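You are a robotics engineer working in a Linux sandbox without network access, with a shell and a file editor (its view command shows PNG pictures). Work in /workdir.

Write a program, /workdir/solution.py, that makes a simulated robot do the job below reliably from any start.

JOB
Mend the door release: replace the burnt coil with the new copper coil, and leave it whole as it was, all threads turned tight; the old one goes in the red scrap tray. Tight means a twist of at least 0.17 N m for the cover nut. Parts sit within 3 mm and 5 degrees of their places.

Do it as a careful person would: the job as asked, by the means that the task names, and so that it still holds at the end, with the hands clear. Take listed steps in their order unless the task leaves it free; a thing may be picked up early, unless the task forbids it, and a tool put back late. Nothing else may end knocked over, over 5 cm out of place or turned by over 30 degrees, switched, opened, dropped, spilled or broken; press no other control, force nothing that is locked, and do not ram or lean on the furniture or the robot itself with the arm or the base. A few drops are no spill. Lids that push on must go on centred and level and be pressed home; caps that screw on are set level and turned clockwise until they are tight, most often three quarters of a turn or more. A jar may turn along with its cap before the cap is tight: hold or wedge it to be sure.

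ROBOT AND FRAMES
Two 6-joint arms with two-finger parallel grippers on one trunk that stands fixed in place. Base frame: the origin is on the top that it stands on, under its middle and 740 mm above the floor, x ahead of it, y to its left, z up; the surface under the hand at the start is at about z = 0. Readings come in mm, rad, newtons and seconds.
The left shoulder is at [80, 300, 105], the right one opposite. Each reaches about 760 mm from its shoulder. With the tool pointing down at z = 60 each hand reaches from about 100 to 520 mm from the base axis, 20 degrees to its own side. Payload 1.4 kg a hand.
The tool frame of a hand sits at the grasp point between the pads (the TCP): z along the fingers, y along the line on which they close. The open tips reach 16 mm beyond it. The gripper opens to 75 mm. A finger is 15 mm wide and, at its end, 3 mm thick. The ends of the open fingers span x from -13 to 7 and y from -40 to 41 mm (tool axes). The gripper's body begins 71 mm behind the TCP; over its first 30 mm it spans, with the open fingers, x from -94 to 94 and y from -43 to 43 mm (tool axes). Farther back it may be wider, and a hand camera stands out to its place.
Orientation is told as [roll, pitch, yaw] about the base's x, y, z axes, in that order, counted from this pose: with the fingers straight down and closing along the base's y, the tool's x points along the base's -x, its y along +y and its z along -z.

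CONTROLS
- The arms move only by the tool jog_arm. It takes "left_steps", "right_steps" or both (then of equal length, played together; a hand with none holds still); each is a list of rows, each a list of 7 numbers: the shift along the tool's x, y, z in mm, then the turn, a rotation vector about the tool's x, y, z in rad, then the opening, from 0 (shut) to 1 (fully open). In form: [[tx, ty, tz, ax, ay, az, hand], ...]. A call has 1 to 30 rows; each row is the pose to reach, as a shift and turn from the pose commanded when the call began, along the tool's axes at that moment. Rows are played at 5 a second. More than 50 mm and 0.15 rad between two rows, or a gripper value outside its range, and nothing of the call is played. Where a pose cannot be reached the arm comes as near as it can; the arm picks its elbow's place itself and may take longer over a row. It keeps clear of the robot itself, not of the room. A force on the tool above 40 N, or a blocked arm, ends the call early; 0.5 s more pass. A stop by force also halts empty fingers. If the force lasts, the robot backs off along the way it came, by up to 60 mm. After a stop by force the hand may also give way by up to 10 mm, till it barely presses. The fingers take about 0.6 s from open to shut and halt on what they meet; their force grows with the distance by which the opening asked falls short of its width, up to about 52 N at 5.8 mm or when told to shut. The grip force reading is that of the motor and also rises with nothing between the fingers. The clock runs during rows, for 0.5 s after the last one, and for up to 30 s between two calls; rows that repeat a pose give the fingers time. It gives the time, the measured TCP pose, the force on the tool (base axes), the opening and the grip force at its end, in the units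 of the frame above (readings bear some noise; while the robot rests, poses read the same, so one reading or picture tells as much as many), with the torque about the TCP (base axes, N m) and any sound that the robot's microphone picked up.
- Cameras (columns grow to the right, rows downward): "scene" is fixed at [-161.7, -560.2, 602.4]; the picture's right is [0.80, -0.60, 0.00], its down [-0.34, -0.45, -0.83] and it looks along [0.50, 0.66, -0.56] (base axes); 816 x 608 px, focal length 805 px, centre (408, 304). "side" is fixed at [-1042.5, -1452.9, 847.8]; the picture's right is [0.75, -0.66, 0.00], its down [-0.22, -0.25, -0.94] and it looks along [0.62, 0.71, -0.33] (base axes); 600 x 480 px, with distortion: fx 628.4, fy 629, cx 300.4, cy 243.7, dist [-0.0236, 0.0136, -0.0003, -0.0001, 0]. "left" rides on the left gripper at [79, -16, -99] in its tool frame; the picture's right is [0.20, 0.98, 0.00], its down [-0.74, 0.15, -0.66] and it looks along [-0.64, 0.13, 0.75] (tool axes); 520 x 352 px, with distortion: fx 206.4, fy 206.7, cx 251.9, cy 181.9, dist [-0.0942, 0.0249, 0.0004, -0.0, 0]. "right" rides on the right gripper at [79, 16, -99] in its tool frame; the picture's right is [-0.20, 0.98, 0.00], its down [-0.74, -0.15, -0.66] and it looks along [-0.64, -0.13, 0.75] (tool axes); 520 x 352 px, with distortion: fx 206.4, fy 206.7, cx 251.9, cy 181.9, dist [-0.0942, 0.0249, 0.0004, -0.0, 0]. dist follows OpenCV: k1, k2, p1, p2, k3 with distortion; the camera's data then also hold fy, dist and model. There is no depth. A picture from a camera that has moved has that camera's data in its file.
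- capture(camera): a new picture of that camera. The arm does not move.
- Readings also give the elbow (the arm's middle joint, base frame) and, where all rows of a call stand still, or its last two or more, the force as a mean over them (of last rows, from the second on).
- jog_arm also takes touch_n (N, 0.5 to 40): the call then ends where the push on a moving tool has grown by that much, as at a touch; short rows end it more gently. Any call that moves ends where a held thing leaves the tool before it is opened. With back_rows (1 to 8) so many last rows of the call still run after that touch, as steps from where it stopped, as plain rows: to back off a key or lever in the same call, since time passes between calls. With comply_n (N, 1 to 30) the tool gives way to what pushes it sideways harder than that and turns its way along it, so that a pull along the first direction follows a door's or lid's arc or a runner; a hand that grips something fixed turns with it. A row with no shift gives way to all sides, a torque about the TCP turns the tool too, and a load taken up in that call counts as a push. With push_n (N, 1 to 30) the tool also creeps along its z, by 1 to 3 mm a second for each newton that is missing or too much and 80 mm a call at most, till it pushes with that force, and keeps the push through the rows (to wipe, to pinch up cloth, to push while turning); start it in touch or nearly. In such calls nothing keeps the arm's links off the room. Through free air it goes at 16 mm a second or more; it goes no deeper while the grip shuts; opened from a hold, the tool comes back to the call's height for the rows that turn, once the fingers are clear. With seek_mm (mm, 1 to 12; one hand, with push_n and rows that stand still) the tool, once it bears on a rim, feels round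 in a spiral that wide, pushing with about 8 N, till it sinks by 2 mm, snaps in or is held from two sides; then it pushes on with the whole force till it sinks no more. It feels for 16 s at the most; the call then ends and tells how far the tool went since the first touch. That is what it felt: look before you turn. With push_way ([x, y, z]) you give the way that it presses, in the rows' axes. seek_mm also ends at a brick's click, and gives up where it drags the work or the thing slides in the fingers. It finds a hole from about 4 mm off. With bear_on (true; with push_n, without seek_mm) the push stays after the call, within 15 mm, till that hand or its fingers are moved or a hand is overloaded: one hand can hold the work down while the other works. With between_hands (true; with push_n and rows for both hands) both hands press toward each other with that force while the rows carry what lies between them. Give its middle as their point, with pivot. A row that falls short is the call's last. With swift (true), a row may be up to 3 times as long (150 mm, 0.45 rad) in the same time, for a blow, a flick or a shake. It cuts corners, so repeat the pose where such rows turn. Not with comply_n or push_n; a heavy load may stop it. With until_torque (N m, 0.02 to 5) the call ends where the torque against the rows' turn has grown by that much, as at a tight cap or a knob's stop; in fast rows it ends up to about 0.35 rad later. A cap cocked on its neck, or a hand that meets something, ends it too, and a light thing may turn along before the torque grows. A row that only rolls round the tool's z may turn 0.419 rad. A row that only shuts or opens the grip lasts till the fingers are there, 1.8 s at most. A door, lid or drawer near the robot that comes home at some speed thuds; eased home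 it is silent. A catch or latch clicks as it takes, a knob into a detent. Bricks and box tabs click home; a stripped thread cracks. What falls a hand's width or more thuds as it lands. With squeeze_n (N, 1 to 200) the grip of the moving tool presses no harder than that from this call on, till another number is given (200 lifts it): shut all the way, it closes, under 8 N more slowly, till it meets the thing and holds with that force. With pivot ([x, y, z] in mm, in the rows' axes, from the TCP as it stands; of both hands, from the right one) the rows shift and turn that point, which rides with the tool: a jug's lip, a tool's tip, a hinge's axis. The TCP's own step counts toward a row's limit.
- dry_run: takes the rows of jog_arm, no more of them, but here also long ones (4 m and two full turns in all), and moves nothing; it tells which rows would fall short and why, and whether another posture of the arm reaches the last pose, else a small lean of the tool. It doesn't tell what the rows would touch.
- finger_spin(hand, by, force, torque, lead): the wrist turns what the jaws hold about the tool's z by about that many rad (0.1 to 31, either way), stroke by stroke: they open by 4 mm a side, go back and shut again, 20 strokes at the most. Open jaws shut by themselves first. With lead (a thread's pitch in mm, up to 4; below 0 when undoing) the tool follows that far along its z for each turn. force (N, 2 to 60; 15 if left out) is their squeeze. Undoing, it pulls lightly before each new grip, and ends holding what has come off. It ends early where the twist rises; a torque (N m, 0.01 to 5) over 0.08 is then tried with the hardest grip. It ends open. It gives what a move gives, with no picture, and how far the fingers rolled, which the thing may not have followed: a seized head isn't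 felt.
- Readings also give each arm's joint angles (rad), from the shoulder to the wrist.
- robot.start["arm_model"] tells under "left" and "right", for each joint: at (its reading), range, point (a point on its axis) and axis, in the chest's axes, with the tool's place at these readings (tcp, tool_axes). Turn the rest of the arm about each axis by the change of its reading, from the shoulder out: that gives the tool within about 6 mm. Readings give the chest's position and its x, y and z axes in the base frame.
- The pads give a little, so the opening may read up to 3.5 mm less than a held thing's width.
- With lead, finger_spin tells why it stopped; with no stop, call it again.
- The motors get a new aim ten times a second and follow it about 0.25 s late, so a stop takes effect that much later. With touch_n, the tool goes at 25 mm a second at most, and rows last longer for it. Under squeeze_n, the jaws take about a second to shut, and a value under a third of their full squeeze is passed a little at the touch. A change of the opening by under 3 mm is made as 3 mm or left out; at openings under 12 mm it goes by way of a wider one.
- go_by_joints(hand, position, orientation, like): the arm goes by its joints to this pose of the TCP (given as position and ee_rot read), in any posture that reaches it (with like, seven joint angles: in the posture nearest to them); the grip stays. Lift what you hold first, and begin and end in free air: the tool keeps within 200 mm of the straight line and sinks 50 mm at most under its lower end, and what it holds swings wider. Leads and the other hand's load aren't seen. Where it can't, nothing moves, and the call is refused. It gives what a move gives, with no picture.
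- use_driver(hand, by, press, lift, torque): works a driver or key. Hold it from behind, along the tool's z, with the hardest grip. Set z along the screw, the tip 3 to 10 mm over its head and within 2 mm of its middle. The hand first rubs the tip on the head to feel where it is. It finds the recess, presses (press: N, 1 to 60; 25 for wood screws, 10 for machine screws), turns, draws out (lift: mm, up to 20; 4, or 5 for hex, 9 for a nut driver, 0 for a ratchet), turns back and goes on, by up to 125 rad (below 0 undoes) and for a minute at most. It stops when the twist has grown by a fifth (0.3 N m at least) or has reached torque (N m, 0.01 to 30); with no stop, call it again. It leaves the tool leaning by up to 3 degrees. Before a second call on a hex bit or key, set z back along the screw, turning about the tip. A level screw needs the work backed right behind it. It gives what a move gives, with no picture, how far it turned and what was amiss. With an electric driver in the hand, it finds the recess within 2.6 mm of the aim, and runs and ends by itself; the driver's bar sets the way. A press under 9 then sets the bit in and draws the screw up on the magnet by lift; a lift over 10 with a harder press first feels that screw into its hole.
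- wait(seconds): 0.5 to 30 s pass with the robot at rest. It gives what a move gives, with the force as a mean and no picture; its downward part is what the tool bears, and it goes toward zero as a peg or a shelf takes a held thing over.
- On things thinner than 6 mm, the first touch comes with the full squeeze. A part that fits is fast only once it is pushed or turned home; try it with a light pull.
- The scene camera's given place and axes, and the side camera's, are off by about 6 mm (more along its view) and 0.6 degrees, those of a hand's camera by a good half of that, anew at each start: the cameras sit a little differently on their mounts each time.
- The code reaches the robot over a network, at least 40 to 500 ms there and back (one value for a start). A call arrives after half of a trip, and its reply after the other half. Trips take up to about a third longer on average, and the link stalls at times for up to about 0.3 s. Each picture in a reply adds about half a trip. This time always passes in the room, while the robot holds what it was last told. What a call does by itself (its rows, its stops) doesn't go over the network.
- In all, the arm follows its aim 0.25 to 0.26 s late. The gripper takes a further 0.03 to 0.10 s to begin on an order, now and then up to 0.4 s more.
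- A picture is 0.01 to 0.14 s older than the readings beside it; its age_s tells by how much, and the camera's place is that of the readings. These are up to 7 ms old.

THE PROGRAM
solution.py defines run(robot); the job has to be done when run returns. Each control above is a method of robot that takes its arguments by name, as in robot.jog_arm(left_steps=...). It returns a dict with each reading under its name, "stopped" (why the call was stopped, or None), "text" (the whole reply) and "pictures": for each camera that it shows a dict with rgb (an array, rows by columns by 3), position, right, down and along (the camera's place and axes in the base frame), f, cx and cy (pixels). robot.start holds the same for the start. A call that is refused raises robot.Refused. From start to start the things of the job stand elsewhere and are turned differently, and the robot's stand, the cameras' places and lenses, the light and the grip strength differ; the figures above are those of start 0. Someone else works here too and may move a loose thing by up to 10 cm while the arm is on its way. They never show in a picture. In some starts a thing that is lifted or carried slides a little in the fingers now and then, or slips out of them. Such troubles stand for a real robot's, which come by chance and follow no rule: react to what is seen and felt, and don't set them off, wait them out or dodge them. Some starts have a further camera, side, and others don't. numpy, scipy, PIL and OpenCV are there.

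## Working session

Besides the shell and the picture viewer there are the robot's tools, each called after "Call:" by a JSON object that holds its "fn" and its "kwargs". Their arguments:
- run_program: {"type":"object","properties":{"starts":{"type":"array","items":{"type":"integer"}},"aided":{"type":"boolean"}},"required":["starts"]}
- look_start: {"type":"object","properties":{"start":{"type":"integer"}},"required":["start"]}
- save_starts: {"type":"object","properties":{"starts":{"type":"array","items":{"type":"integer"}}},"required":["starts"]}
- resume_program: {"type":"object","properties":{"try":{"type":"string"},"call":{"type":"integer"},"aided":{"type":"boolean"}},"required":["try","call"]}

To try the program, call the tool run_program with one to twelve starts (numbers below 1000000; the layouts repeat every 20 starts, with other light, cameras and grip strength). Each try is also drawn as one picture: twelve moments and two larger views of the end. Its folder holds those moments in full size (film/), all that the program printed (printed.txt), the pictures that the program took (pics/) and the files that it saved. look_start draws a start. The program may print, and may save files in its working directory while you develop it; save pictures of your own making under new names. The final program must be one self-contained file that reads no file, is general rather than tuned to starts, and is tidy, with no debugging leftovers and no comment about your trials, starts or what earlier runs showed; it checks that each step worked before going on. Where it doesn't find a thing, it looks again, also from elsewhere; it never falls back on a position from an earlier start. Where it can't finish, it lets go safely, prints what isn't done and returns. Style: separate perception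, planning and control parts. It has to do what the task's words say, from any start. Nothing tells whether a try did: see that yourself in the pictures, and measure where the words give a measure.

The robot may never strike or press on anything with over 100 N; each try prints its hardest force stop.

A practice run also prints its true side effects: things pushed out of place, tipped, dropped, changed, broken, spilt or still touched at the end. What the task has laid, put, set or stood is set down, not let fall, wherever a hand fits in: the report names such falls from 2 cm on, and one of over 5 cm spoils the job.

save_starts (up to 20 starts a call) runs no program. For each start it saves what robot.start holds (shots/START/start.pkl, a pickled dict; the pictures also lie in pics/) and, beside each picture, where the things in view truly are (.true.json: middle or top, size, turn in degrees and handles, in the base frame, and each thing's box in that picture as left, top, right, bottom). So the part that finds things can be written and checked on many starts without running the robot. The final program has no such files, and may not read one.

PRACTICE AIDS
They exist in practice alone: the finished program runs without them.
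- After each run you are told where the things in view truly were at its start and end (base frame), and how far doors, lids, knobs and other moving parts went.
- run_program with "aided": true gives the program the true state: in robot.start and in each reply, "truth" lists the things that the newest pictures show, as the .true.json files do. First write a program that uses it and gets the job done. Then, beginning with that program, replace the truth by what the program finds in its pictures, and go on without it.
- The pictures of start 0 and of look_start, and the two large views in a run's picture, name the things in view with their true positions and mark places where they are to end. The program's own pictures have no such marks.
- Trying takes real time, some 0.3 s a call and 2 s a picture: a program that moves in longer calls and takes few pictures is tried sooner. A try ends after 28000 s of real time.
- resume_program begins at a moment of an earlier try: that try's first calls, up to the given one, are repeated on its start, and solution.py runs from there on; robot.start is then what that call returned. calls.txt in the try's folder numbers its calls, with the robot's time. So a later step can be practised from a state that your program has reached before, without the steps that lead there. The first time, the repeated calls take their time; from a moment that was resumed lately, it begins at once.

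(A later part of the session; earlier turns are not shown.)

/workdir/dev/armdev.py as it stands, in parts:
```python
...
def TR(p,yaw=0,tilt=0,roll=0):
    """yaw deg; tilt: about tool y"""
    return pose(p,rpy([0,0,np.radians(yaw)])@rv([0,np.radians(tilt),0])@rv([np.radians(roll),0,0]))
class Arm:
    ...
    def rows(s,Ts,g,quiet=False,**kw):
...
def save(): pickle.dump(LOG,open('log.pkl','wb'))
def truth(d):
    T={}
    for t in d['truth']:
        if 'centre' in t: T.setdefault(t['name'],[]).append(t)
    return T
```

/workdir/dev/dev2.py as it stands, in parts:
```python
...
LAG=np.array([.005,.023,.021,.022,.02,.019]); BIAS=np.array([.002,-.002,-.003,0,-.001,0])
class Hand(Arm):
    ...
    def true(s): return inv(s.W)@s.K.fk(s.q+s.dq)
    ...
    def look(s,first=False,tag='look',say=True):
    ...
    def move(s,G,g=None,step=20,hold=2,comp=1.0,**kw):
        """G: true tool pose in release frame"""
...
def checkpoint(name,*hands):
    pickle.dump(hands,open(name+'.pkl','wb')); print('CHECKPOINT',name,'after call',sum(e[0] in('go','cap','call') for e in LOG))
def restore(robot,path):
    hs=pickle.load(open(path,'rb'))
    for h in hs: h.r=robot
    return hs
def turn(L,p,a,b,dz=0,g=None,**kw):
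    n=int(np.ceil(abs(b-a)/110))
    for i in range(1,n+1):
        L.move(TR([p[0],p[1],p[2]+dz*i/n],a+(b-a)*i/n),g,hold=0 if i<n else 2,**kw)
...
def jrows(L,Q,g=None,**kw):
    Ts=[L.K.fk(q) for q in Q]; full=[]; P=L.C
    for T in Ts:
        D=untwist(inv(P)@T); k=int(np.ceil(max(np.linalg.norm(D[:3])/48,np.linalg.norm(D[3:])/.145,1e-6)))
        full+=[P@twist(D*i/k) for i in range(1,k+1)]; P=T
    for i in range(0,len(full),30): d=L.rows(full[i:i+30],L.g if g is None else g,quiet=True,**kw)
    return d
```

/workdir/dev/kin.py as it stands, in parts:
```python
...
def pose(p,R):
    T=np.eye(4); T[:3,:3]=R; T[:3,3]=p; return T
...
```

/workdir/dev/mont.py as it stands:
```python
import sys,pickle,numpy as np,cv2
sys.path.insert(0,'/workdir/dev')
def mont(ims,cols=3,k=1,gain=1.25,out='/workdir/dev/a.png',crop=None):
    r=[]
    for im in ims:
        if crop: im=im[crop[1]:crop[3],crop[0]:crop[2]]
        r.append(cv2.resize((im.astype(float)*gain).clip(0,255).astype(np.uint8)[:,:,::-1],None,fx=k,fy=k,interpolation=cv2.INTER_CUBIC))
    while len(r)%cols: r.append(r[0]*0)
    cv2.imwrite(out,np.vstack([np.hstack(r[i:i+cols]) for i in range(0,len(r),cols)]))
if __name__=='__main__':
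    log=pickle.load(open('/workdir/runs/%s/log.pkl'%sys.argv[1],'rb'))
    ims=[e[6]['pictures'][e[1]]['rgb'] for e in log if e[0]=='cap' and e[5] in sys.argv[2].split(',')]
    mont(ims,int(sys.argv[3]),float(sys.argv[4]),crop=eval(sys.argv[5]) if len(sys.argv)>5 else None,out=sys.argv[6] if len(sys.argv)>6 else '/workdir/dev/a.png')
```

Call:
{"fn": "resume_program", "kwargs": {"try": "018_start4", "call": 1220, "aided": true}}

```text
start 4: the program ran to its end; ended at 2549 s after 281 calls; force stops 0; side effects: release thumb0 is still touched; picture: runs/019_start4/film.png
truly, at the start (base frame, mm): copper coil middle [402.0, 213.0, 22.0], turned 16.0 degrees; release cover middle [285.0, 60.0, 41.0], turned -90.0 degrees; cover nut middle [285.0, 92.0, 70.0], turned -90.0 degrees; cover nut middle [285.0, 28.0, 70.0], turned -90.0 degrees; red scrap tray top [305.0, -215.0, 12.0], turned -90.0 degrees; red scrap tray middle [305.0, -215.0, 22.0], turned -90.0 degrees; yellow duster middle [567.0, -372.0, 21.0], its own corners [[652.0, -328.0, 1.0], [613.0, -416.0, 1.0], [617.0, -401.0, 3.0], [511.0, -282.0, 1.0]], 22% lying open; release leaflet middle [560.0, 101.0, 133.0], turned -89.0 degrees; orange t-shirt middle [567.0, 483.0, 44.0], its own corners (two of the hem, then the upper outer ends) [[473.0, 475.0, 4.0], [577.0, 502.0, 2.0], [486.0, 354.0, 12.0], [498.0, 542.0, 1.0]], the middle of its top edge [677.0, 451.0, 4.0], 12% lying open; repair board middle [305.0, 50.0, 8.0], turned -90.0 degrees; release body middle [285.0, 30.0, 40.0], turned -90.0 degrees
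truly, at the end (base frame, mm): release cover middle [285.0, 59.0, 41.0], turned -91.0 degrees; cover nut middle [286.0, 92.0, 70.0], turned -9.0 degrees; cover nut middle [207.0, 63.0, 16.0], turned -39.0 degrees; burnt coil middle [340.0, 311.0, 22.0], turned -90.0 degrees; red scrap tray top [305.0, -215.0, 12.0], turned -90.0 degrees; repair board middle [305.0, 50.0, 8.0], turned -90.0 degrees; release body middle [285.0, 30.0, 40.0], turned -90.0 degrees; red scrap tray middle [305.0, -215.0, 22.0], turned -90.0 degrees; yellow duster middle [567.0, -372.0, 21.0], its own corners [[652.0, -328.0, 1.0], [613.0, -416.0, 1.0], [617.0, -401.0, 3.0], [511.0, -282.0, 1.0]], 22% lying open; release leaflet middle [561.0, 100.0, 133.0], turned -89.0 degrees
] 0.292 
-40 (70.0, 13.0) lag6 -36 [0.3, 0.21, 0.24, 0.27] 0.255 
-45 (70.0, 13.0) lag6 -35 [0.27, 0.27, 0.23, 0.17] 0.235 
S 40 22.0 36.1
15 (70.0, 12.0) lag6 -47 [0.38, 0.34, 0.32, 0.31] 0.338 
10 (70.0, 12.0) lag6 -48 [0.42, 0.34, 0.29, 0.27] 0.330 
5 (70.0, 11.0) lag6 -44 [0.32, 0.31, 0.31, 0.26] 0.300 
0 (70.0, 11.0) lag6 -35 [0.33, 0.28, 0.24, 0.22] 0.268 
-5 (70.0, 11.0) lag6 -39 [0.29, 0.26, 0.25, 0.25] 0.263 
-10 (70.0, 10.0) lag6 -37 [0.3, 0.29, 0.27, 0.24] 0.275 
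-15 (70.0, 9.0) lag6 -57 [0.51, 0.46, 0.41, 0.34] 0.430 
-20 (70.0, 7.0) lag6 -77 [0.65, 0.57, 0.48, 0.4] 0.525 
-25 (70.0, 6.0) lag6 -62 [0.51, 0.36, 0.32, 0.3] 0.372 
-30 (70.0, 5.0) lag6 -46 [0.38, 0.35, 0.32, 0.34] 0.348 
-35 (70.0, 5.0) lag6 -47 [0.42, 0.38, 0.34, 0.35] 0.373 
-40 (70.0, 4.0) lag6 -53 [0.42, 0.35, 0.3, 0.27] 0.335 
-45 (70.0, 4.0) lag6 -46 [0.34, 0.28, 0.28, 0.26] 0.290 
S 200 21.7 53.0
15 (70.0, 2.0) lag6 -64 [0.53, 0.42, 0.39, 0.37] 0.427 
10 (70.0, 1.0) lag6 -57 [0.5, 0.43, 0.37, 0.35] 0.412 
5 (70.0, 0.0) lag6 -61 [0.58, 0.48, 0.44, 0.39] 0.473 
0 (70.0, -1.0) lag6 -69 [0.55, 0.48, 0.4, 0.37] 0.450 
-5 (70.0, -2.0) lag6 -60 [0.52, 0.45, 0.39, 0.38] 0.435 
-10 (70.0, -3.0) lag6 -51 [0.44, 0.33, 0.34, 0.29] 0.350 
-15 (70.0, -3.0) lag6 -47 [0.37, 0.37, 0.32, 0.28] 0.335 
-20 (70.0, -4.0) lag6 -45 [0.39, 0.37, 0.34, 0.3] 0.350 
-25 (70.0, -4.0) lag6 -46 [0.41, 0.37, 0.34, 0.38] 0.375 
-30 (70.0, -5.0) lag6 -60 [0.53, 0.49, 0.38, 0.37] 0.443 
-35 (70.0, -7.0) lag6 -65 [0.57, 0.53, 0.45, 0.42] 0.492 
-40 (70.0, -8.0) lag6 -67 [0.59, 0.51, 0.48, 0.4] 0.495 
-45 (70.0, -9.0) lag6 -61 [0.53, 0.51, 0.45, 0.41] 0.475 
time_s: 2544.3
left_position: [285.4, 94.2, 82.1]
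left_ee_rot: [-0.014, 0.028, -0.686]
left_contact_force: [-5.0, 6.8, -0.6]
left_mean force: [-5.42, 6.8, 0.01]
left_ft_torque: [0.04, -0.08, 0.53]
left_grip_width: 21.7
left_grasp_force: 53.5
left_joint angles: [0.726, 0.33, 0.0, 1.614, 1.223, 1.555, 0.04]
left_elbow: [139.0, 230.0, 354.9]
right_position: [400.4, -292.6, 122.4]
right_ee_rot: [0.023, 0.003, 0.024]
right_contact_force: [0.0, -0.6, 0.5]
right_mean force: [0.14, 0.0, 0.22]
right_ft_torque: [-0.03, -0.06, -0.01]
right_grip_width: 74.9
right_grasp_force: 0.1
right_joint angles: [0.012, 0.447, 0.0, 1.288, 1.41, 1.548, -0.01]
right_elbow: [194.1, -298.1, 343.0]
left joints allow a turn about the tool's z of: [2.094, -2.094]
chest position: [0.1, -0.1, 105.1]
chest axes: [[1.0, 0.0, 0.0], [0.0, 1.0, 0.0], [0.0, 0.0, 1.0]]
CHECKPOINT c after call 125
```

```bash
cd /workdir; head -32 runs/019_start4/printed.txt; grep -i -n "sound\|crack" runs/019_start4/printed.txt | head
```

```text
S 20 22.0 15.6
15 (70.0, 39.0) lag6 -31 [0.25, 0.21, 0.21, 0.22] 0.222 
10 (70.0, 37.0) lag6 -36 [0.31, 0.26, 0.24, 0.23] 0.260 
5 (70.0, 36.0) lag6 -35 [0.23, 0.2, 0.22, 0.2] 0.213 
0 (70.0, 36.0) lag6 -31 [0.24, 0.2, 0.18, 0.2] 0.205 
-5 (70.0, 35.0) lag6 -31 [0.27, 0.24, 0.23, 0.21] 0.237 
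-10 (70.0, 35.0) lag6 -30 [0.22, 0.19, 0.22, 0.23] 0.215 
-15 (70.0, 35.0) lag6 -29 [0.21, 0.16, 0.15, 0.15] 0.168 
-20 (70.0, 35.0) lag6 -29 [0.23, 0.21, 0.16, 0.15] 0.188 
-25 (70.0, 35.0) lag6 -28 [0.2, 0.15, 0.17, 0.16] 0.170 
-30 (70.0, 34.0) lag6 -30 [0.23, 0.21, 0.19, 0.19] 0.205 
-35 (70.0, 34.0) lag6 -31 [0.26, 0.22, 0.2, 0.19] 0.217 
-40 (70.0, 33.0) lag6 -35 [0.29, 0.23, 0.24, 0.22] 0.245 
-45 (70.0, 33.0) lag6 -28 [0.22, 0.2, 0.19, 0.17] 0.195 
S 30 22.0 30.9
15 (70.0, 33.0) lag6 -31 [0.26, 0.25, 0.19, 0.18] 0.220 
10 (70.0, 32.0) lag6 -41 [0.35, 0.29, 0.31, 0.22] 0.292 
5 (70.0, 28.0) lag6 -49 [0.44, 0.37, 0.29, 0.28] 0.345 
0 (70.0, 24.0) lag6 -59 [0.45, 0.39, 0.35, 0.37] 0.390 
-5 (70.0, 22.0) lag6 -62 [0.5, 0.45, 0.34, 0.32] 0.403 
-10 (70.0, 18.0) lag6 -69 [0.58, 0.55, 0.42, 0.36] 0.477 
-15 (70.0, 16.0) lag6 -65 [0.6, 0.45, 0.39, 0.38] 0.455 
-20 (70.0, 15.0) lag6 -43 [0.35, 0.32, 0.28, 0.25] 0.300 
-25 (70.0, 14.0) lag6 -42 [0.38, 0.32, 0.31, 0.29] 0.325 
-30 (70.0, 14.0) lag6 -43 [0.37, 0.33, 0.29, 0.24] 0.307 
-35 (70.0, 13.0) lag6 -39 [0.35, 0.31, 0.23, 0.28] 0.292 
-40 (70.0, 13.0) lag6 -36 [0.3, 0.21, 0.24, 0.27] 0.255 
-45 (70.0, 13.0) lag6 -35 [0.27, 0.27, 0.23, 0.17] 0.235 
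S 40 22.0 36.1
15 (70.0, 12.0) lag6 -47 [0.38, 0.34, 0.32, 0.31] 0.338 
10 (70.0, 12.0) lag6 -48 [0.42, 0.34, 0.29, 0.27] 0.330 
5 (70.0, 11.0) lag6 -44 [0.32, 0.31, 0.31, 0.26] 0.300 
```

```bash
cd /workdir
cat > solution.py <<'E'
import sys; sys.path.insert(0,'/workdir/dev')
from dev2 import *
def nut(L):
    t=max(L.truth['cover nut'],key=lambda t:t['centre'][2]); return t['centre'][2],t['yaw']
def slow(L,z,b,step,**kw):
    a=np.degrees(Rot.from_matrix(L.true()[:3,:3]@R0).as_euler('xyz'))[2]
    q=L.q+L.dq; Q=[]; P=L.q
    for y in np.arange(a-step,b,-step)[:28]:
        q=L.K.ik(L.W@TR([0,32,z],y),q); Q.append(q-L.dq+BIAS+LAG*np.sign(q-L.dq-P)*(np.abs(q-L.dq-P)>.0005)); P=q-L.dq
    d=jrows(L,Q,**kw); L.look(say=False); print('  ->',nut(L),'hand %.0f'%np.degrees(Rot.from_matrix(L.true()[:3,:3]@R0).as_euler('xyz'))[2],d['left_ft_torque'][2],d['stopped'])
def run(robot):
  try:
    L,=restore(robot,'/workdir/runs/018_start4/c0.pkl')
    z=81
    L.rows([L.C]*6,0.0,squeeze_n=200,quiet=True)
    slow(L,z,-40,2.5,until_torque=.2)
    for t in (.2,.25,.3,.4,.5):
        L.rows([L.C]*3,0.55,quiet=True); L.move(TR([0,32,z],60)); L.look(say=False); L.move(TR([0,32,z],55)); L.rows([L.C]*6,0.0,quiet=True); print(t)
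        slow(L,z,-40,2.5,until_torque=t)
    for i in range(6):
        L.rows([L.C]*3,0.55,quiet=True); turn(L,[0,32,z],-20 if i==0 else -135,60); L.look(say=False); L.move(TR([0,32,z],55)); L.rows([L.C]*6,0.0,quiet=True)
        for k in range(3): slow(L,z,-135,2.5)
  finally: 
    checkpoint('c',L); save()
E
```

```text
(no output)
```

Call:
{"fn": "resume_program", "kwargs": {"try": "018_start4", "call": 1181, "aided": true}}

```text
start 4: the program ran to its end; ended at 2428 s after 109 calls; force stops 0; side effects: release thumb0 is still touched; picture: runs/020_start4/film.png
truly, at the start (base frame, mm): copper coil middle [402.0, 213.0, 22.0], turned 16.0 degrees; release cover middle [285.0, 60.0, 41.0], turned -90.0 degrees; cover nut middle [285.0, 92.0, 70.0], turned -90.0 degrees; cover nut middle [285.0, 28.0, 70.0], turned -90.0 degrees; red scrap tray top [305.0, -215.0, 12.0], turned -90.0 degrees; red scrap tray middle [305.0, -215.0, 22.0], turned -90.0 degrees; yellow duster middle [567.0, -372.0, 21.0], its own corners [[652.0, -328.0, 1.0], [613.0, -416.0, 1.0], [617.0, -401.0, 3.0], [511.0, -282.0, 1.0]], 22% lying open; release leaflet middle [560.0, 101.0, 133.0], turned -89.0 degrees; orange t-shirt middle [567.0, 483.0, 44.0], its own corners (two of the hem, then the upper outer ends) [[473.0, 475.0, 4.0], [577.0, 502.0, 2.0], [486.0, 354.0, 12.0], [498.0, 542.0, 1.0]], the middle of its top edge [677.0, 451.0, 4.0], 12% lying open; repair board middle [305.0, 50.0, 8.0], turned -90.0 degrees; release body middle [285.0, 30.0, 40.0], turned -90.0 degrees
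truly, at the end (base frame, mm): release cover middle [285.0, 59.0, 41.0], turned -91.0 degrees; cover nut middle [285.0, 92.0, 70.0], turned -26.0 degrees; cover nut middle [207.0, 63.0, 16.0], turned -39.0 degrees; burnt coil middle [340.0, 311.0, 22.0], turned -90.0 degrees; red scrap tray top [305.0, -215.0, 12.0], turned -90.0 degrees; repair board middle [305.0, 50.0, 8.0], turned -90.0 degrees; release body middle [285.0, 30.0, 40.0], turned -90.0 degrees; red scrap tray middle [305.0, -215.0, 22.0], turned -90.0 degrees; yellow duster middle [567.0, -372.0, 21.0], its own corners [[652.0, -328.0, 1.0], [613.0, -416.0, 1.0], [617.0, -401.0, 3.0], [511.0, -282.0, 1.0]], 22% lying open; release leaflet middle [561.0, 100.0, 133.0], turned -89.0 degrees
ured one
0.2
left t 2147.7 cmd [286.4  95.   79.5] err [0. 0. 0.] dq [0. 0. 0. 0. 0. 0.] F [1.4 1.  0.3] w 21.7 stopped in row 6 (left hand): the torque grew by the amount asked; the commanded pose is now the measured one ['stopped in row 6 (left hand): the torque grew by the amount asked; the commanded pose is now the measured one']
  -> (70.0, 24.0) hand 47 -0.1 stopped in row 6 (left hand): the torque grew by the amount asked; the commanded pose is now the measured one
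0.25
left t 2159.2 cmd [286.5  95.   79.9] err [0. 0. 0.] dq [0. 0. 0. 0. 0. 0.] F [ 2.3 -0.6  0.9] w 21.7 stopped in row 7 (left hand): the torque grew by the amount asked; the commanded pose is now the measured one ['stopped in row 7 (left hand): the torque grew by the amount asked; the commanded pose is now the measured one']
  -> (70.0, 22.0) hand 45 -0.23 stopped in row 7 (left hand): the torque grew by the amount asked; the commanded pose is now the measured one
0.3
left t 2172.4 cmd [287.2  95.4  80.7] err [0. 0. 0.] dq [0. 0. 0. 0. 0. 0.] F [-0.2 -1.  -0.7] w 21.7 stopped in row 10 (left hand): the torque grew by the amount asked; the commanded pose is now the measured one ['stopped in row 10 (left hand): the torque grew by the amount asked; the commanded pose is now the measured one']
  -> (70.0, 19.0) hand 37 -0.07 stopped in row 10 (left hand): the torque grew by the amount asked; the commanded pose is now the measured one
0.4
  -> (70.0, 12.0) hand -12 0.58 None
0.5
  -> (70.0, 8.0) hand -12 0.48 None
  -> (70.0, 6.0) hand -13 0.46 None
  -> (70.0, 3.0) hand -79 0.61 None
  -> (70.0, 1.0) hand -131 0.6 None
  -> (70.0, -1.0) hand -13 0.44 None
  -> (70.0, -3.0) hand -79 0.57 None
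  -> (70.0, -5.0) hand -131 0.58 None
  -> (70.0, -7.0) hand -13 0.45 None
  -> (70.0, -9.0) hand -80 0.59 None
  -> (70.0, -11.0) hand -131 0.65 None
  -> (70.0, -13.0) hand -12 0.54 None
  -> (70.0, -14.0) hand -79 0.46 None
  -> (70.0, -16.0) hand -131 0.49 None
  -> (70.0, -19.0) hand -12 0.62 None
  -> (70.0, -21.0) hand -79 0.47 None
  -> (70.0, -22.0) hand -132 0.4 None
left t 2392.8 cmd [284.4  92.3  83.2] err [ 0.9  4.8 -3.6] dq [-0.01   0.028 -0.016  0.018  0.006  0.051] F [ 0.5  1.1 -0.5] w 41.8 None ["left hand out of reach, approached as far as the arm can: row 1 (row 1: the arm can't take that pose from this posture; short by 0.0 mm and 0.07 rad)"]
  -> (70.0, -23.0) hand -5 0.62 None
  -> (70.0, -25.0) hand -68 0.6 None
  -> (70.0, -26.0) hand -127 0.45 None
CHECKPOINT c after call 109
```

```bash
cd /workdir; head -3 runs/020_start4/printed.txt | cut -c1-300; python - <<'E'
import pickle,sys
sys.path.insert(0,'/workdir/dev')
log=pickle.load(open('/workdir/runs/020_start4/log.pkl','rb'))
print(set(k for e in log if e[0]=='go' for k in e[5]))
E
```

```text
left t 2135.2 cmd [286.2  95.1  79.6] err [0. 0. 0.] dq [0. 0. 0. 0. 0. 0.] F [ 2.7 -1.4  0.4] w 21.7 stopped in row 19 (left hand): the torque grew by the amount asked; the commanded pose is now the measured one ['stopped in row 19 (left hand): the torque grew by the amount asked; the commanded pos
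  -> (70.0, 30.0) hand 19 -0.22 stopped in row 19 (left hand): the torque grew by the amount asked; the commanded pose is now the measured one
0.2
{'left_ft_torque', 'left_mean force', 'left_position', 'right_contact_force', 'chest position', 'time_s', 'right_ee_rot', 'left_elbow', 'right_position', 'right_ft_torque', 'right_mean force', 'left_ee_rot', 'right_elbow', "left joints allow a turn about the tool's z of", 'stopped in row 6 (left hand)', 'left hand out of reach, approached as far as the arm can', 'stopped', 'stopped in row 10 (left hand)', 'pictures', 'left_contact_force', 'right_joint angles', 'left_grip_width', 'stopped in row 19 (left hand)', 'right_grasp_force', 'chest axes', 'right_grip_width', 'left_grasp_force', 'stopped in row 7 (left hand)', 'text', 'left_joint angles', 'truth'}
```

```bash
cd /workdir
cat > dev/t15.py <<'E'
import sys; sys.path.insert(0,'/workdir/dev')
from dev2 import *
L,=pickle.load(open('/workdir/runs/009_start4/c.pkl','rb'))
rows=[]
for r in ('006','007','009','010','011','012','015','017','018'):
    log=pickle.load(open('/workdir/runs/%s_start4/log.pkl'%r,'rb')); g=None; pq=None; sgn=np.zeros(6)
    for e in log:
        if e[0]=='go':
            if g is not None:
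                d=e[4]-g[4]; sgn=np.where(np.abs(d)>.004,np.sign(d),sgn)
            g=e
        if e[0]=='pose' and g is not None:
            tool=inv(e[2])@inv(e[3]); q=g[4]; p=tool[:3,3]
            if np.hypot(p[0],p[1])<70 and g[5]['left_grasp_force']<3:
                rows.append(np.r_[L.K.ik(L.W@tool,q)-q,g[3]-q,sgn,q])
R=np.array(rows); print(len(R))
for j in range(6):
    y=R[:,j]*1000; lag=R[:,6+j]-BIAS[j]
    print(j,'sd %.1f'%y.std(),end=' | ')
    for name,f in (('lagsign',np.tanh(lag/.008)),('dir',R[:,12+j])):
        A=np.c_[f,np.ones(len(y)),R[:,18:]-R[:,18:].mean(0)]; c=np.linalg.lstsq(A,y,rcond=None)[0]
        print(name,'%.1f res %.1f'%(c[0],(y-A@c).std()),end=' | ')
    A=np.c_[np.ones(len(y)),R[:,18:]]; print('only posture %.1f'%(y-A@np.linalg.lstsq(A,y,rcond=None)[0]).std(),np.round(c[2:],1))
E
python dev/t15.py; python - <<'E'
import json,numpy as np
for s in range(20):
    t={x['name']:x for x in json.load(open('/workdir/shots/%d/pics/000_scene.true.json'%s))['things'] if 'centre' in x}
    for c in ('left','right'): t.update({x['name']:x for x in json.load(open('/workdir/shots/%d/pics/000_%s.true.json'%(s,c)))['things'] if 'centre' in x})
    b=np.array(t['repair board']['centre'][:2])-[20,-10]
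    print(s,b,[(n[:8],(np.array(x['centre'][:2])-b).tolist(),x.get('yaw')) for n,x in t.items() if n not in('repair board','cover nut','release cover','release body')])
E
```

```text
117
0 sd 4.1 | lagsign -1.9 res 2.6 | dir -1.8 res 2.5 | only posture 2.7 [  18.2  -51.4  -54.7  -50.7 -226.1    3.1]
1 sd 4.7 | lagsign -0.7 res 1.9 | dir -0.7 res 1.9 | only posture 2.0 [ 24.9 -86.  -78.1 -75.2  44.2  -1.2]
2 sd 6.2 | lagsign 0.7 res 2.6 | dir 0.4 res 2.7 | only posture 2.7 [ -14.6  127.    93.9   97.1 -102.4    2.6]
3 sd 6.2 | lagsign -1.0 res 2.3 | dir -1.0 res 2.3 | only posture 2.4 [  -1.6 -161.1 -128.9 -131.2  123.6   -3.1]
4 sd 4.0 | lagsign -0.9 res 2.6 | dir -0.4 res 2.6 | only posture 2.6 [  10.    75.9   66.6   66.9 -298.7    1.4]
5 sd 4.1 | lagsign -0.8 res 2.8 | dir -0.8 res 2.8 | only posture 2.8 [  25.8  -62.2  -65.6  -61.8 -199.6    4.9]
0 [335.  10.] [('copper c', [-27.0, 294.0], 171.0), ('red scra', [20.0, -275.0], -90.0), ('orange t', [282.0, 423.0], None), ('yellow d', [282.0, -432.0], None), ('brown po', [13.0, -425.0], -90.0), ('release ', [300.0, 27.0], -90.0), ('brown po', [119.0, -425.0], None), ('brown po', [220.0, -425.0], None), ('brown po', [13.0, -541.0], None), ('brown po', [119.0, -540.0], None)]
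1 [235.  60.] [('copper c', [71.0, 268.0], 24.0), ('yellow d', [282.0, -432.0], None), ('red scra', [20.0, -275.0], -90.0), ('release ', [267.0, 43.0], -90.0), ('orange t', [282.0, 423.0], None)]
2 [235. 110.] [('copper c', [41.0, 271.0], 120.0), ('yellow d', [282.0, -432.0], None), ('red scra', [20.0, -275.0], -90.0), ('release ', [290.0, -43.0], -88.0), ('orange t', [282.0, 423.0], None)]
3 [285.  10.] [('copper c', [115.0, 190.0], 166.0), ('red scra', [20.0, -275.0], -90.0), ('yellow d', [282.0, -432.0], None), ('orange t', [282.0, 423.0], None), ('release ', [296.0, -52.0], -90.0)]
4 [285.  60.] [('copper c', [117.0, 153.0], 16.0), ('red scra', [20.0, -275.0], -90.0), ('yellow d', [282.0, -432.0], None), ('release ', [275.0, 41.0], -89.0), ('orange t', [282.0, 423.0], None)]
5 [335.  10.] [('copper c', [117.0, 182.0], -179.0), ('red scra', [20.0, -275.0], -90.0), ('orange t', [282.0, 423.0], None), ('yellow d', [282.0, -432.0], None), ('release ', [291.0, 38.0], -88.0)]
6 [335.  10.] [('copper c', [-47.0, 259.0], -109.0), ('red scra', [20.0, -275.0], -90.0), ('yellow d', [282.0, -432.0], None), ('orange t', [282.0, 423.0], None), ('release ', [286.0, 10.0], -94.0)]
7 [285. -40.] [('copper c', [-21.0, 270.0], -136.0), ('red scra', [20.0, -275.0], -90.0), ('orange t', [282.0, 423.0], None), ('yellow d', [282.0, -432.0], None), ('release ', [292.0, 26.0], -90.0), ('lock rel', [310.0, 490.0], -90.0), ('controll', [235.0, 145.0], -90.0)]
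8 [285.  60.] [('copper c', [-35.0, 306.0], 122.0), ('red scra', [20.0, -275.0], -90.0), ('yellow d', [282.0, -432.0], None), ('orange t', [282.0, 423.0], None), ('release ', [290.0, 17.0], -93.0)]
9 [335. -40.] [('copper c', [108.0, 271.0], -23.0), ('red scra', [20.0, -275.0], -90.0), ('orange t', [282.0, 423.0], None), ('yellow d', [282.0, -432.0], None), ('release ', [285.0, -22.0], -92.0)]
10 [335. 110.] [('copper c', [112.0, 152.0], -38.0), ('red scra', [20.0, -275.0], -90.0), ('yellow d', [282.0, -432.0], None), ('release ', [284.0, -50.0], -91.0), ('orange t', [282.0, 423.0], None)]
11 [285.  60.] [('copper c', [44.0, 307.0], 131.0), ('red scra', [20.0, -275.0], -90.0), ('yellow d', [282.0, -432.0], None), ('orange t', [282.0, 423.0], None), ('release ', [280.0, -26.0], -90.0), ('controll', [235.0, 145.0], -90.0), ('brown po', [223.0, -530.0], None)]
12 [235. -90.] [('copper c', [23.0, 272.0], -66.0), ('orange t', [281.0, 423.0], None), ('red scra', [20.0, -275.0], -90.0), ('release ', [288.0, 4.0], -89.0), ('yellow d', [282.0, -432.0], None)]
13 [335. -90.] [('copper c', [117.0, 78.0], 99.0), ('red scra', [20.0, -275.0], -90.0), ('orange t', [282.0, 423.0], None), ('release ', [294.0, -10.0], -90.0), ('yellow d', [282.0, -432.0], None)]
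14 [335.  10.] [('copper c', [47.0, 258.0], 47.0), ('red scra', [20.0, -275.0], -90.0), ('yellow d', [282.0, -432.0], None), ('orange t', [282.0, 423.0], None), ('release ', [298.0, 11.0], -90.0)]
15 [285.  60.] [('copper c', [59.0, 292.0], 146.0), ('red scra', [20.0, -275.0], -90.0), ('yellow d', [282.0, -432.0], None), ('orange t', [282.0, 423.0], None), ('release ', [279.0, -33.0], -92.0)]
16 [335.  10.] [('copper c', [110.0, 111.0], -168.0), ('red scra', [20.0, -275.0], -90.0), ('yellow d', [282.0, -432.0], None), ('orange t', [282.0, 423.0], None), ('release ', [283.0, -22.0], -94.0)]
17 [335.  60.] [('copper c', [42.0, 326.0], 54.0), ('red scra', [20.0, -275.0], -90.0), ('yellow d', [282.0, -432.0], None), ('orange t', [282.0, 423.0], None), ('release ', [290.0, 22.0], -92.0)]
18 [285.  60.] [('copper c', [-32.0, 231.0], -177.0), ('red scra', [20.0, -275.0], -90.0), ('yellow d', [282.0, -432.0], None), ('orange t', [282.0, 423.0], None), ('release ', [290.0, 13.0], -92.0)]
19 [335.  10.] [('copper c', [-8.0, 302.0], -102.0), ('red scra', [20.0, -275.0], -90.0), ('yellow d', [282.0, -432.0], None), ('orange t', [282.0, 423.0], None), ('release ', [287.0, -33.0], -88.0)]
```

```bash
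cd /workdir; python - <<'E'
import json,numpy as np,glob
for s in range(20):
    seen=set()
    for f in glob.glob('/workdir/shots/%d/pics/*.true.json'%s):
        for x in json.load(open(f))['things']:
            if x['name'] not in ('repair board','cover nut','release cover','release body','copper coil','red scrap tray','yellow duster','orange t-shirt','release leaflet'):
                k=json.dumps({a:b for a,b in x.items() if a!='box'})
                if k not in seen: print(s,k[:200])
                seen.add(k)
E
python - <<'E'
import sys; sys.path.insert(0,'/workdir/dev')
from mont import *
from PIL import Image
mont([np.array(Image.open('/workdir/shots/%d/pics/000_scene.png'%s).convert('RGB')) for s in (0,7,11,12,13,2)],3,.75,gain=1.1)
E
```

```text
0 {"name": "brown postal box", "centre": [348.0, -415.0, -193.0], "size": [183.0, 163.0, 3.0], "yaw": -90.0, "tilt": 0, "foot_top_z": [-195.0, -192.0]}
0 {"name": "brown postal box back wall", "centre": [454.0, -415.0, -193.0], "moves": "turns", "axis": [0.0, -1.0, 0.0], "pivot": [430.0, -415.0, -193.0], "now": -0.0, "shut_open": [90.0, 0.0]}
0 {"name": "brown postal box lid", "centre": [555.0, -415.0, -193.0], "moves": "turns", "axis": [0.0, -1.0, 0.0], "pivot": [478.0, -415.0, -193.0], "now": 0.0, "shut_open": [90.0, 0.0]}
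0 {"name": "brown postal box right side", "centre": [348.0, -531.0, -193.0], "moves": "turns", "axis": [-1.0, 0.0, 0.0], "pivot": [348.0, -506.0, -193.0], "now": 0.0, "shut_open": [90.0, 0.0]}
0 {"name": "brown postal box right back ear", "centre": [454.0, -530.0, -193.0], "handles": [[474.0, -526.0, -193.0]], "moves": "turns", "axis": [0.0, -1.0, 0.0], "pivot": [427.0, -531.0, -193.0], "now"
7 {"name": "lock relay", "centre": [595.0, 375.0, -171.0], "size": [28.0, 21.0, 32.0], "yaw": -90.0, "tilt": 0, "foot_top_z": [-187.0, -155.0]}
7 {"name": "controller kit board", "centre": [520.0, 105.0, -186.0], "size": [800.0, 270.0, 18.0], "yaw": -90.0, "tilt": 0, "foot_top_z": [-195.0, -177.0]}
7 {"name": "lock relay", "centre": [595.0, 450.0, -171.0], "size": [28.0, 21.0, 32.0], "yaw": -90.0, "tilt": 0, "foot_top_z": [-187.0, -155.0]}
11 {"name": "controller kit board", "centre": [520.0, 205.0, -186.0], "size": [800.0, 270.0, 18.0], "yaw": -90.0, "tilt": 0, "foot_top_z": [-195.0, -177.0]}
11 {"name": "brown postal box right lid wing", "centre": [508.0, -470.0, -193.0], "handles": [[519.0, -484.0, -193.0]], "moves": "turns", "axis": [-1.0, 0.0, 0.0], "pivot": [505.0, -452.0, -193.0], "now"
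```

View /workdir/dev/a.png

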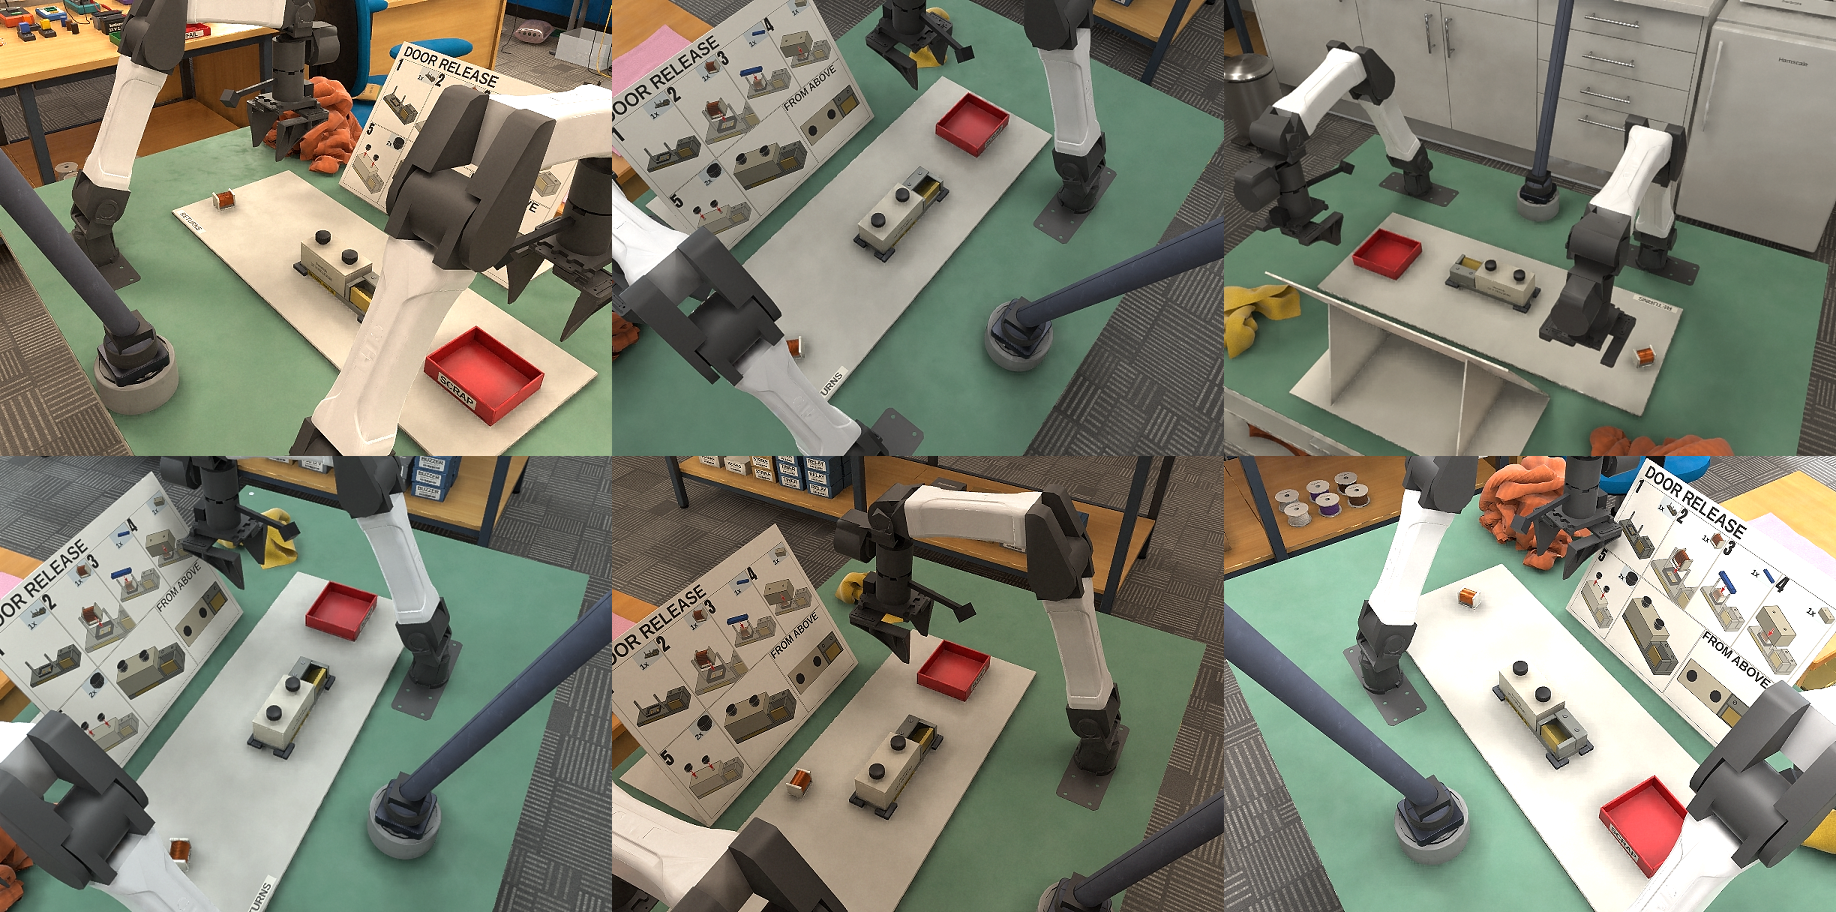

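```bash
cd /workdir; cat > dev/t16.py <<'E'
import sys,json; sys.path.insert(0,'/workdir/dev')
from dev2 import *
st=pickle.load(open('/workdir/shots/0/start.pkl','rb'))
K={s:Kin(st['arm_model'][s]) for s in ('left','right')}
def need(s,p,yaw):
    k=K[s]; sh=k.pt[0]; az=np.degrees(np.arctan2(p[1]-sh[1],p[0]-sh[0])); rel=(yaw-az+180)%360-180
    q=np.array([-np.radians(az),.4,1.4,1.3,1.55,np.radians(rel)]); T=TR(p,yaw); lean=0
    for i in range(12):
        ax=k.fk(q,True)[1][3:,3]
        try: r=k.ik(pose(p,rv(-ax*lean)@T[:3,:3]),q)
        except Exception: r=None
        if r is None: return 'x'
        q=r; ex=q[3]-1.49
        if abs(q[5])>2.0: return 'r'
        if lean==0 and ex<0: return '%d'%(np.degrees(ex))
        lean+=ex/1.5
    return '+%d'%np.degrees(lean)
print(K['left'].ax,K['left'].pt,K['left'].at)
for s in range(20):
    t={x['name']:x for x in json.load(open('/workdir/shots/%d/pics/000_scene.true.json'%s))['things'] if 'centre' in x}
    for c in ('left','right'): t.update({x['name']:x for x in json.load(open('/workdir/shots/%d/pics/000_%s.true.json'%(s,c)))['things'] if 'centre' in x})
    b=np.array(t['repair board']['centre'][:2])-[20,-10]; c=t['copper coil']; out=''
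    for h,y in (('left',-90),('right',90)):
        out+=' | %s new %s %s pocket %s cover %s tray %s nutA %s %s nutB %s %s'%(h[0],need(h,[*c['centre'][:2],36],c['yaw']),need(h,[*c['centre'][:2],36],c['yaw']+180),need(h,[*b,62],y),need(h,[*b,112],y),need(h,[b[0]+20,b[1]-275,40],y/2),need(h,[b[0],b[1]+32,95],y/2),need(h,[b[0],b[1]+32,95],-y/2),need(h,[b[0],b[1]-32,95],y/2),need(h,[b[0],b[1]-32,95],-y/2))
    print(s,b,out)
E
python dev/t16.py
```

```text
[[ 0.      0.     -1.    ]
 [ 0.0142  0.9999  0.    ]
 [ 0.0142  0.9999  0.    ]
 [ 0.0142  0.9999  0.    ]
 [ 0.9999 -0.0142  0.0043]
 [-0.004   0.0189  0.9998]] [[ 60.  300.   64.1]
 [ 80.  299.7 105. ]
 [190.7 298.1 344.7]
 [442.8 294.5 351.2]
 [482.6 294.  277.4]
 [443.3 293.9 241.9]] [0.0141 0.4327 1.3523 1.3523 1.5519 0.019 ]
0 [335.  10.]  | l new r -30 pocket -11 cover +0 tray x nutA -6 -11 nutB +2 -6 | r new x x pocket -9 cover +1 tray -27 nutA x -3 nutB -3 -10
1 [235.  60.]  | l new -30 r pocket -22 cover -11 tray x nutA -15 -16 nutB -12 -15 | r new x x pocket -10 cover +0 tray -29 nutA +2 -7 nutB -7 -13
2 [235. 110.]  | l new -30 -30 pocket -24 cover -12 tray x nutA -16 -16 nutB -15 -16 | r new x x pocket +0 cover x tray -29 nutA x +0 nutB +0 -8
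3 [285.  10.]  | l new r -22 pocket -16 cover -5 tray x nutA -10 -14 nutB -3 -10 | r new x x pocket -13 cover -2 tray -29 nutA +0 -8 nutB -9 -13
4 [285.  60.]  | l new -22 r pocket -20 cover -9 tray x nutA -14 -16 nutB -9 -13 | r new x x pocket -5 cover +3 tray -28 nutA x -2 nutB -2 -10
5 [335.  10.]  | l new r -14 pocket -11 cover +0 tray x nutA -6 -11 nutB +2 -6 | r new x x pocket -9 cover +1 tray -27 nutA x -3 nutB -3 -10
6 [335.  10.]  | l new -30 -30 pocket -11 cover +0 tray x nutA -6 -11 nutB +2 -6 | r new x x pocket -9 cover +1 tray -27 nutA x -3 nutB -3 -10
7 [285. -40.]  | l new -29 -30 pocket -9 cover +1 tray x nutA -5 -11 nutB +3 -5 | r new x x pocket -18 cover -7 tray -29 nutA -7 -12 nutB -12 -15
8 [285.  60.]  | l new -28 -29 pocket -20 cover -9 tray x nutA -14 -16 nutB -9 -13 | r new x x pocket -5 cover +3 tray -28 nutA x -2 nutB -2 -10
9 [335. -40.]  | l new -17 r pocket -3 cover +5 tray x nutA +0 -7 nutB x +0 | r new x x pocket -15 cover -3 tray -27 nutA -1 -9 nutB -9 -13
10 [335. 110.]  | l new -18 r pocket -20 cover -9 tray x nutA -13 -15 nutB -9 -13 | r new x x pocket x cover x tray -24 nutA x x nutB x +1
11 [285.  60.]  | l new -30 -29 pocket -20 cover -9 tray x nutA -14 -16 nutB -9 -13 | r new x x pocket -5 cover +3 tray -28 nutA x -2 nutB -2 -10
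12 [235. -90.]  | l new -30 r pocket -4 cover +4 tray x nutA -2 -10 nutB x -2 | r new r x pocket -23 cover -12 tray -29 nutA -14 -16 nutB -16 -16
13 [335. -90.]  | l new r x pocket x cover x tray x nutA x -1 nutB x x | r new x -10 pocket -19 cover -8 tray -27 nutA -7 -12 nutB -12 -14
14 [335.  10.]  | l new -26 r pocket -11 cover +0 tray x nutA -6 -11 nutB +2 -6 | r new x x pocket -9 cover +1 tray -27 nutA x -3 nutB -3 -10
15 [285.  60.]  | l new r -28 pocket -20 cover -9 tray x nutA -14 -16 nutB -9 -13 | r new x x pocket -5 cover +3 tray -28 nutA x -2 nutB -2 -10
16 [335.  10.]  | l new r -12 pocket -11 cover +0 tray x nutA -6 -11 nutB +2 -6 | r new x x pocket -9 cover +1 tray -27 nutA x -3 nutB -3 -10
17 [335.  60.]  | l new -25 r pocket -17 cover -5 tray x nutA -10 -13 nutB -4 -10 | r new x x pocket +1 cover x tray -26 nutA x +2 nutB +2 -5
18 [285.  60.]  | l new r -30 pocket -20 cover -9 tray x nutA -14 -16 nutB -9 -13 | r new x x pocket -5 cover +3 tray -28 nutA x -2 nutB -2 -10
19 [335.  10.]  | l new -30 -30 pocket -11 cover +0 tray x nutA -6 -11 nutB +2 -6 | r new x x pocket -9 cover +1 tray -27 nutA x -3 nutB -3 -10
```

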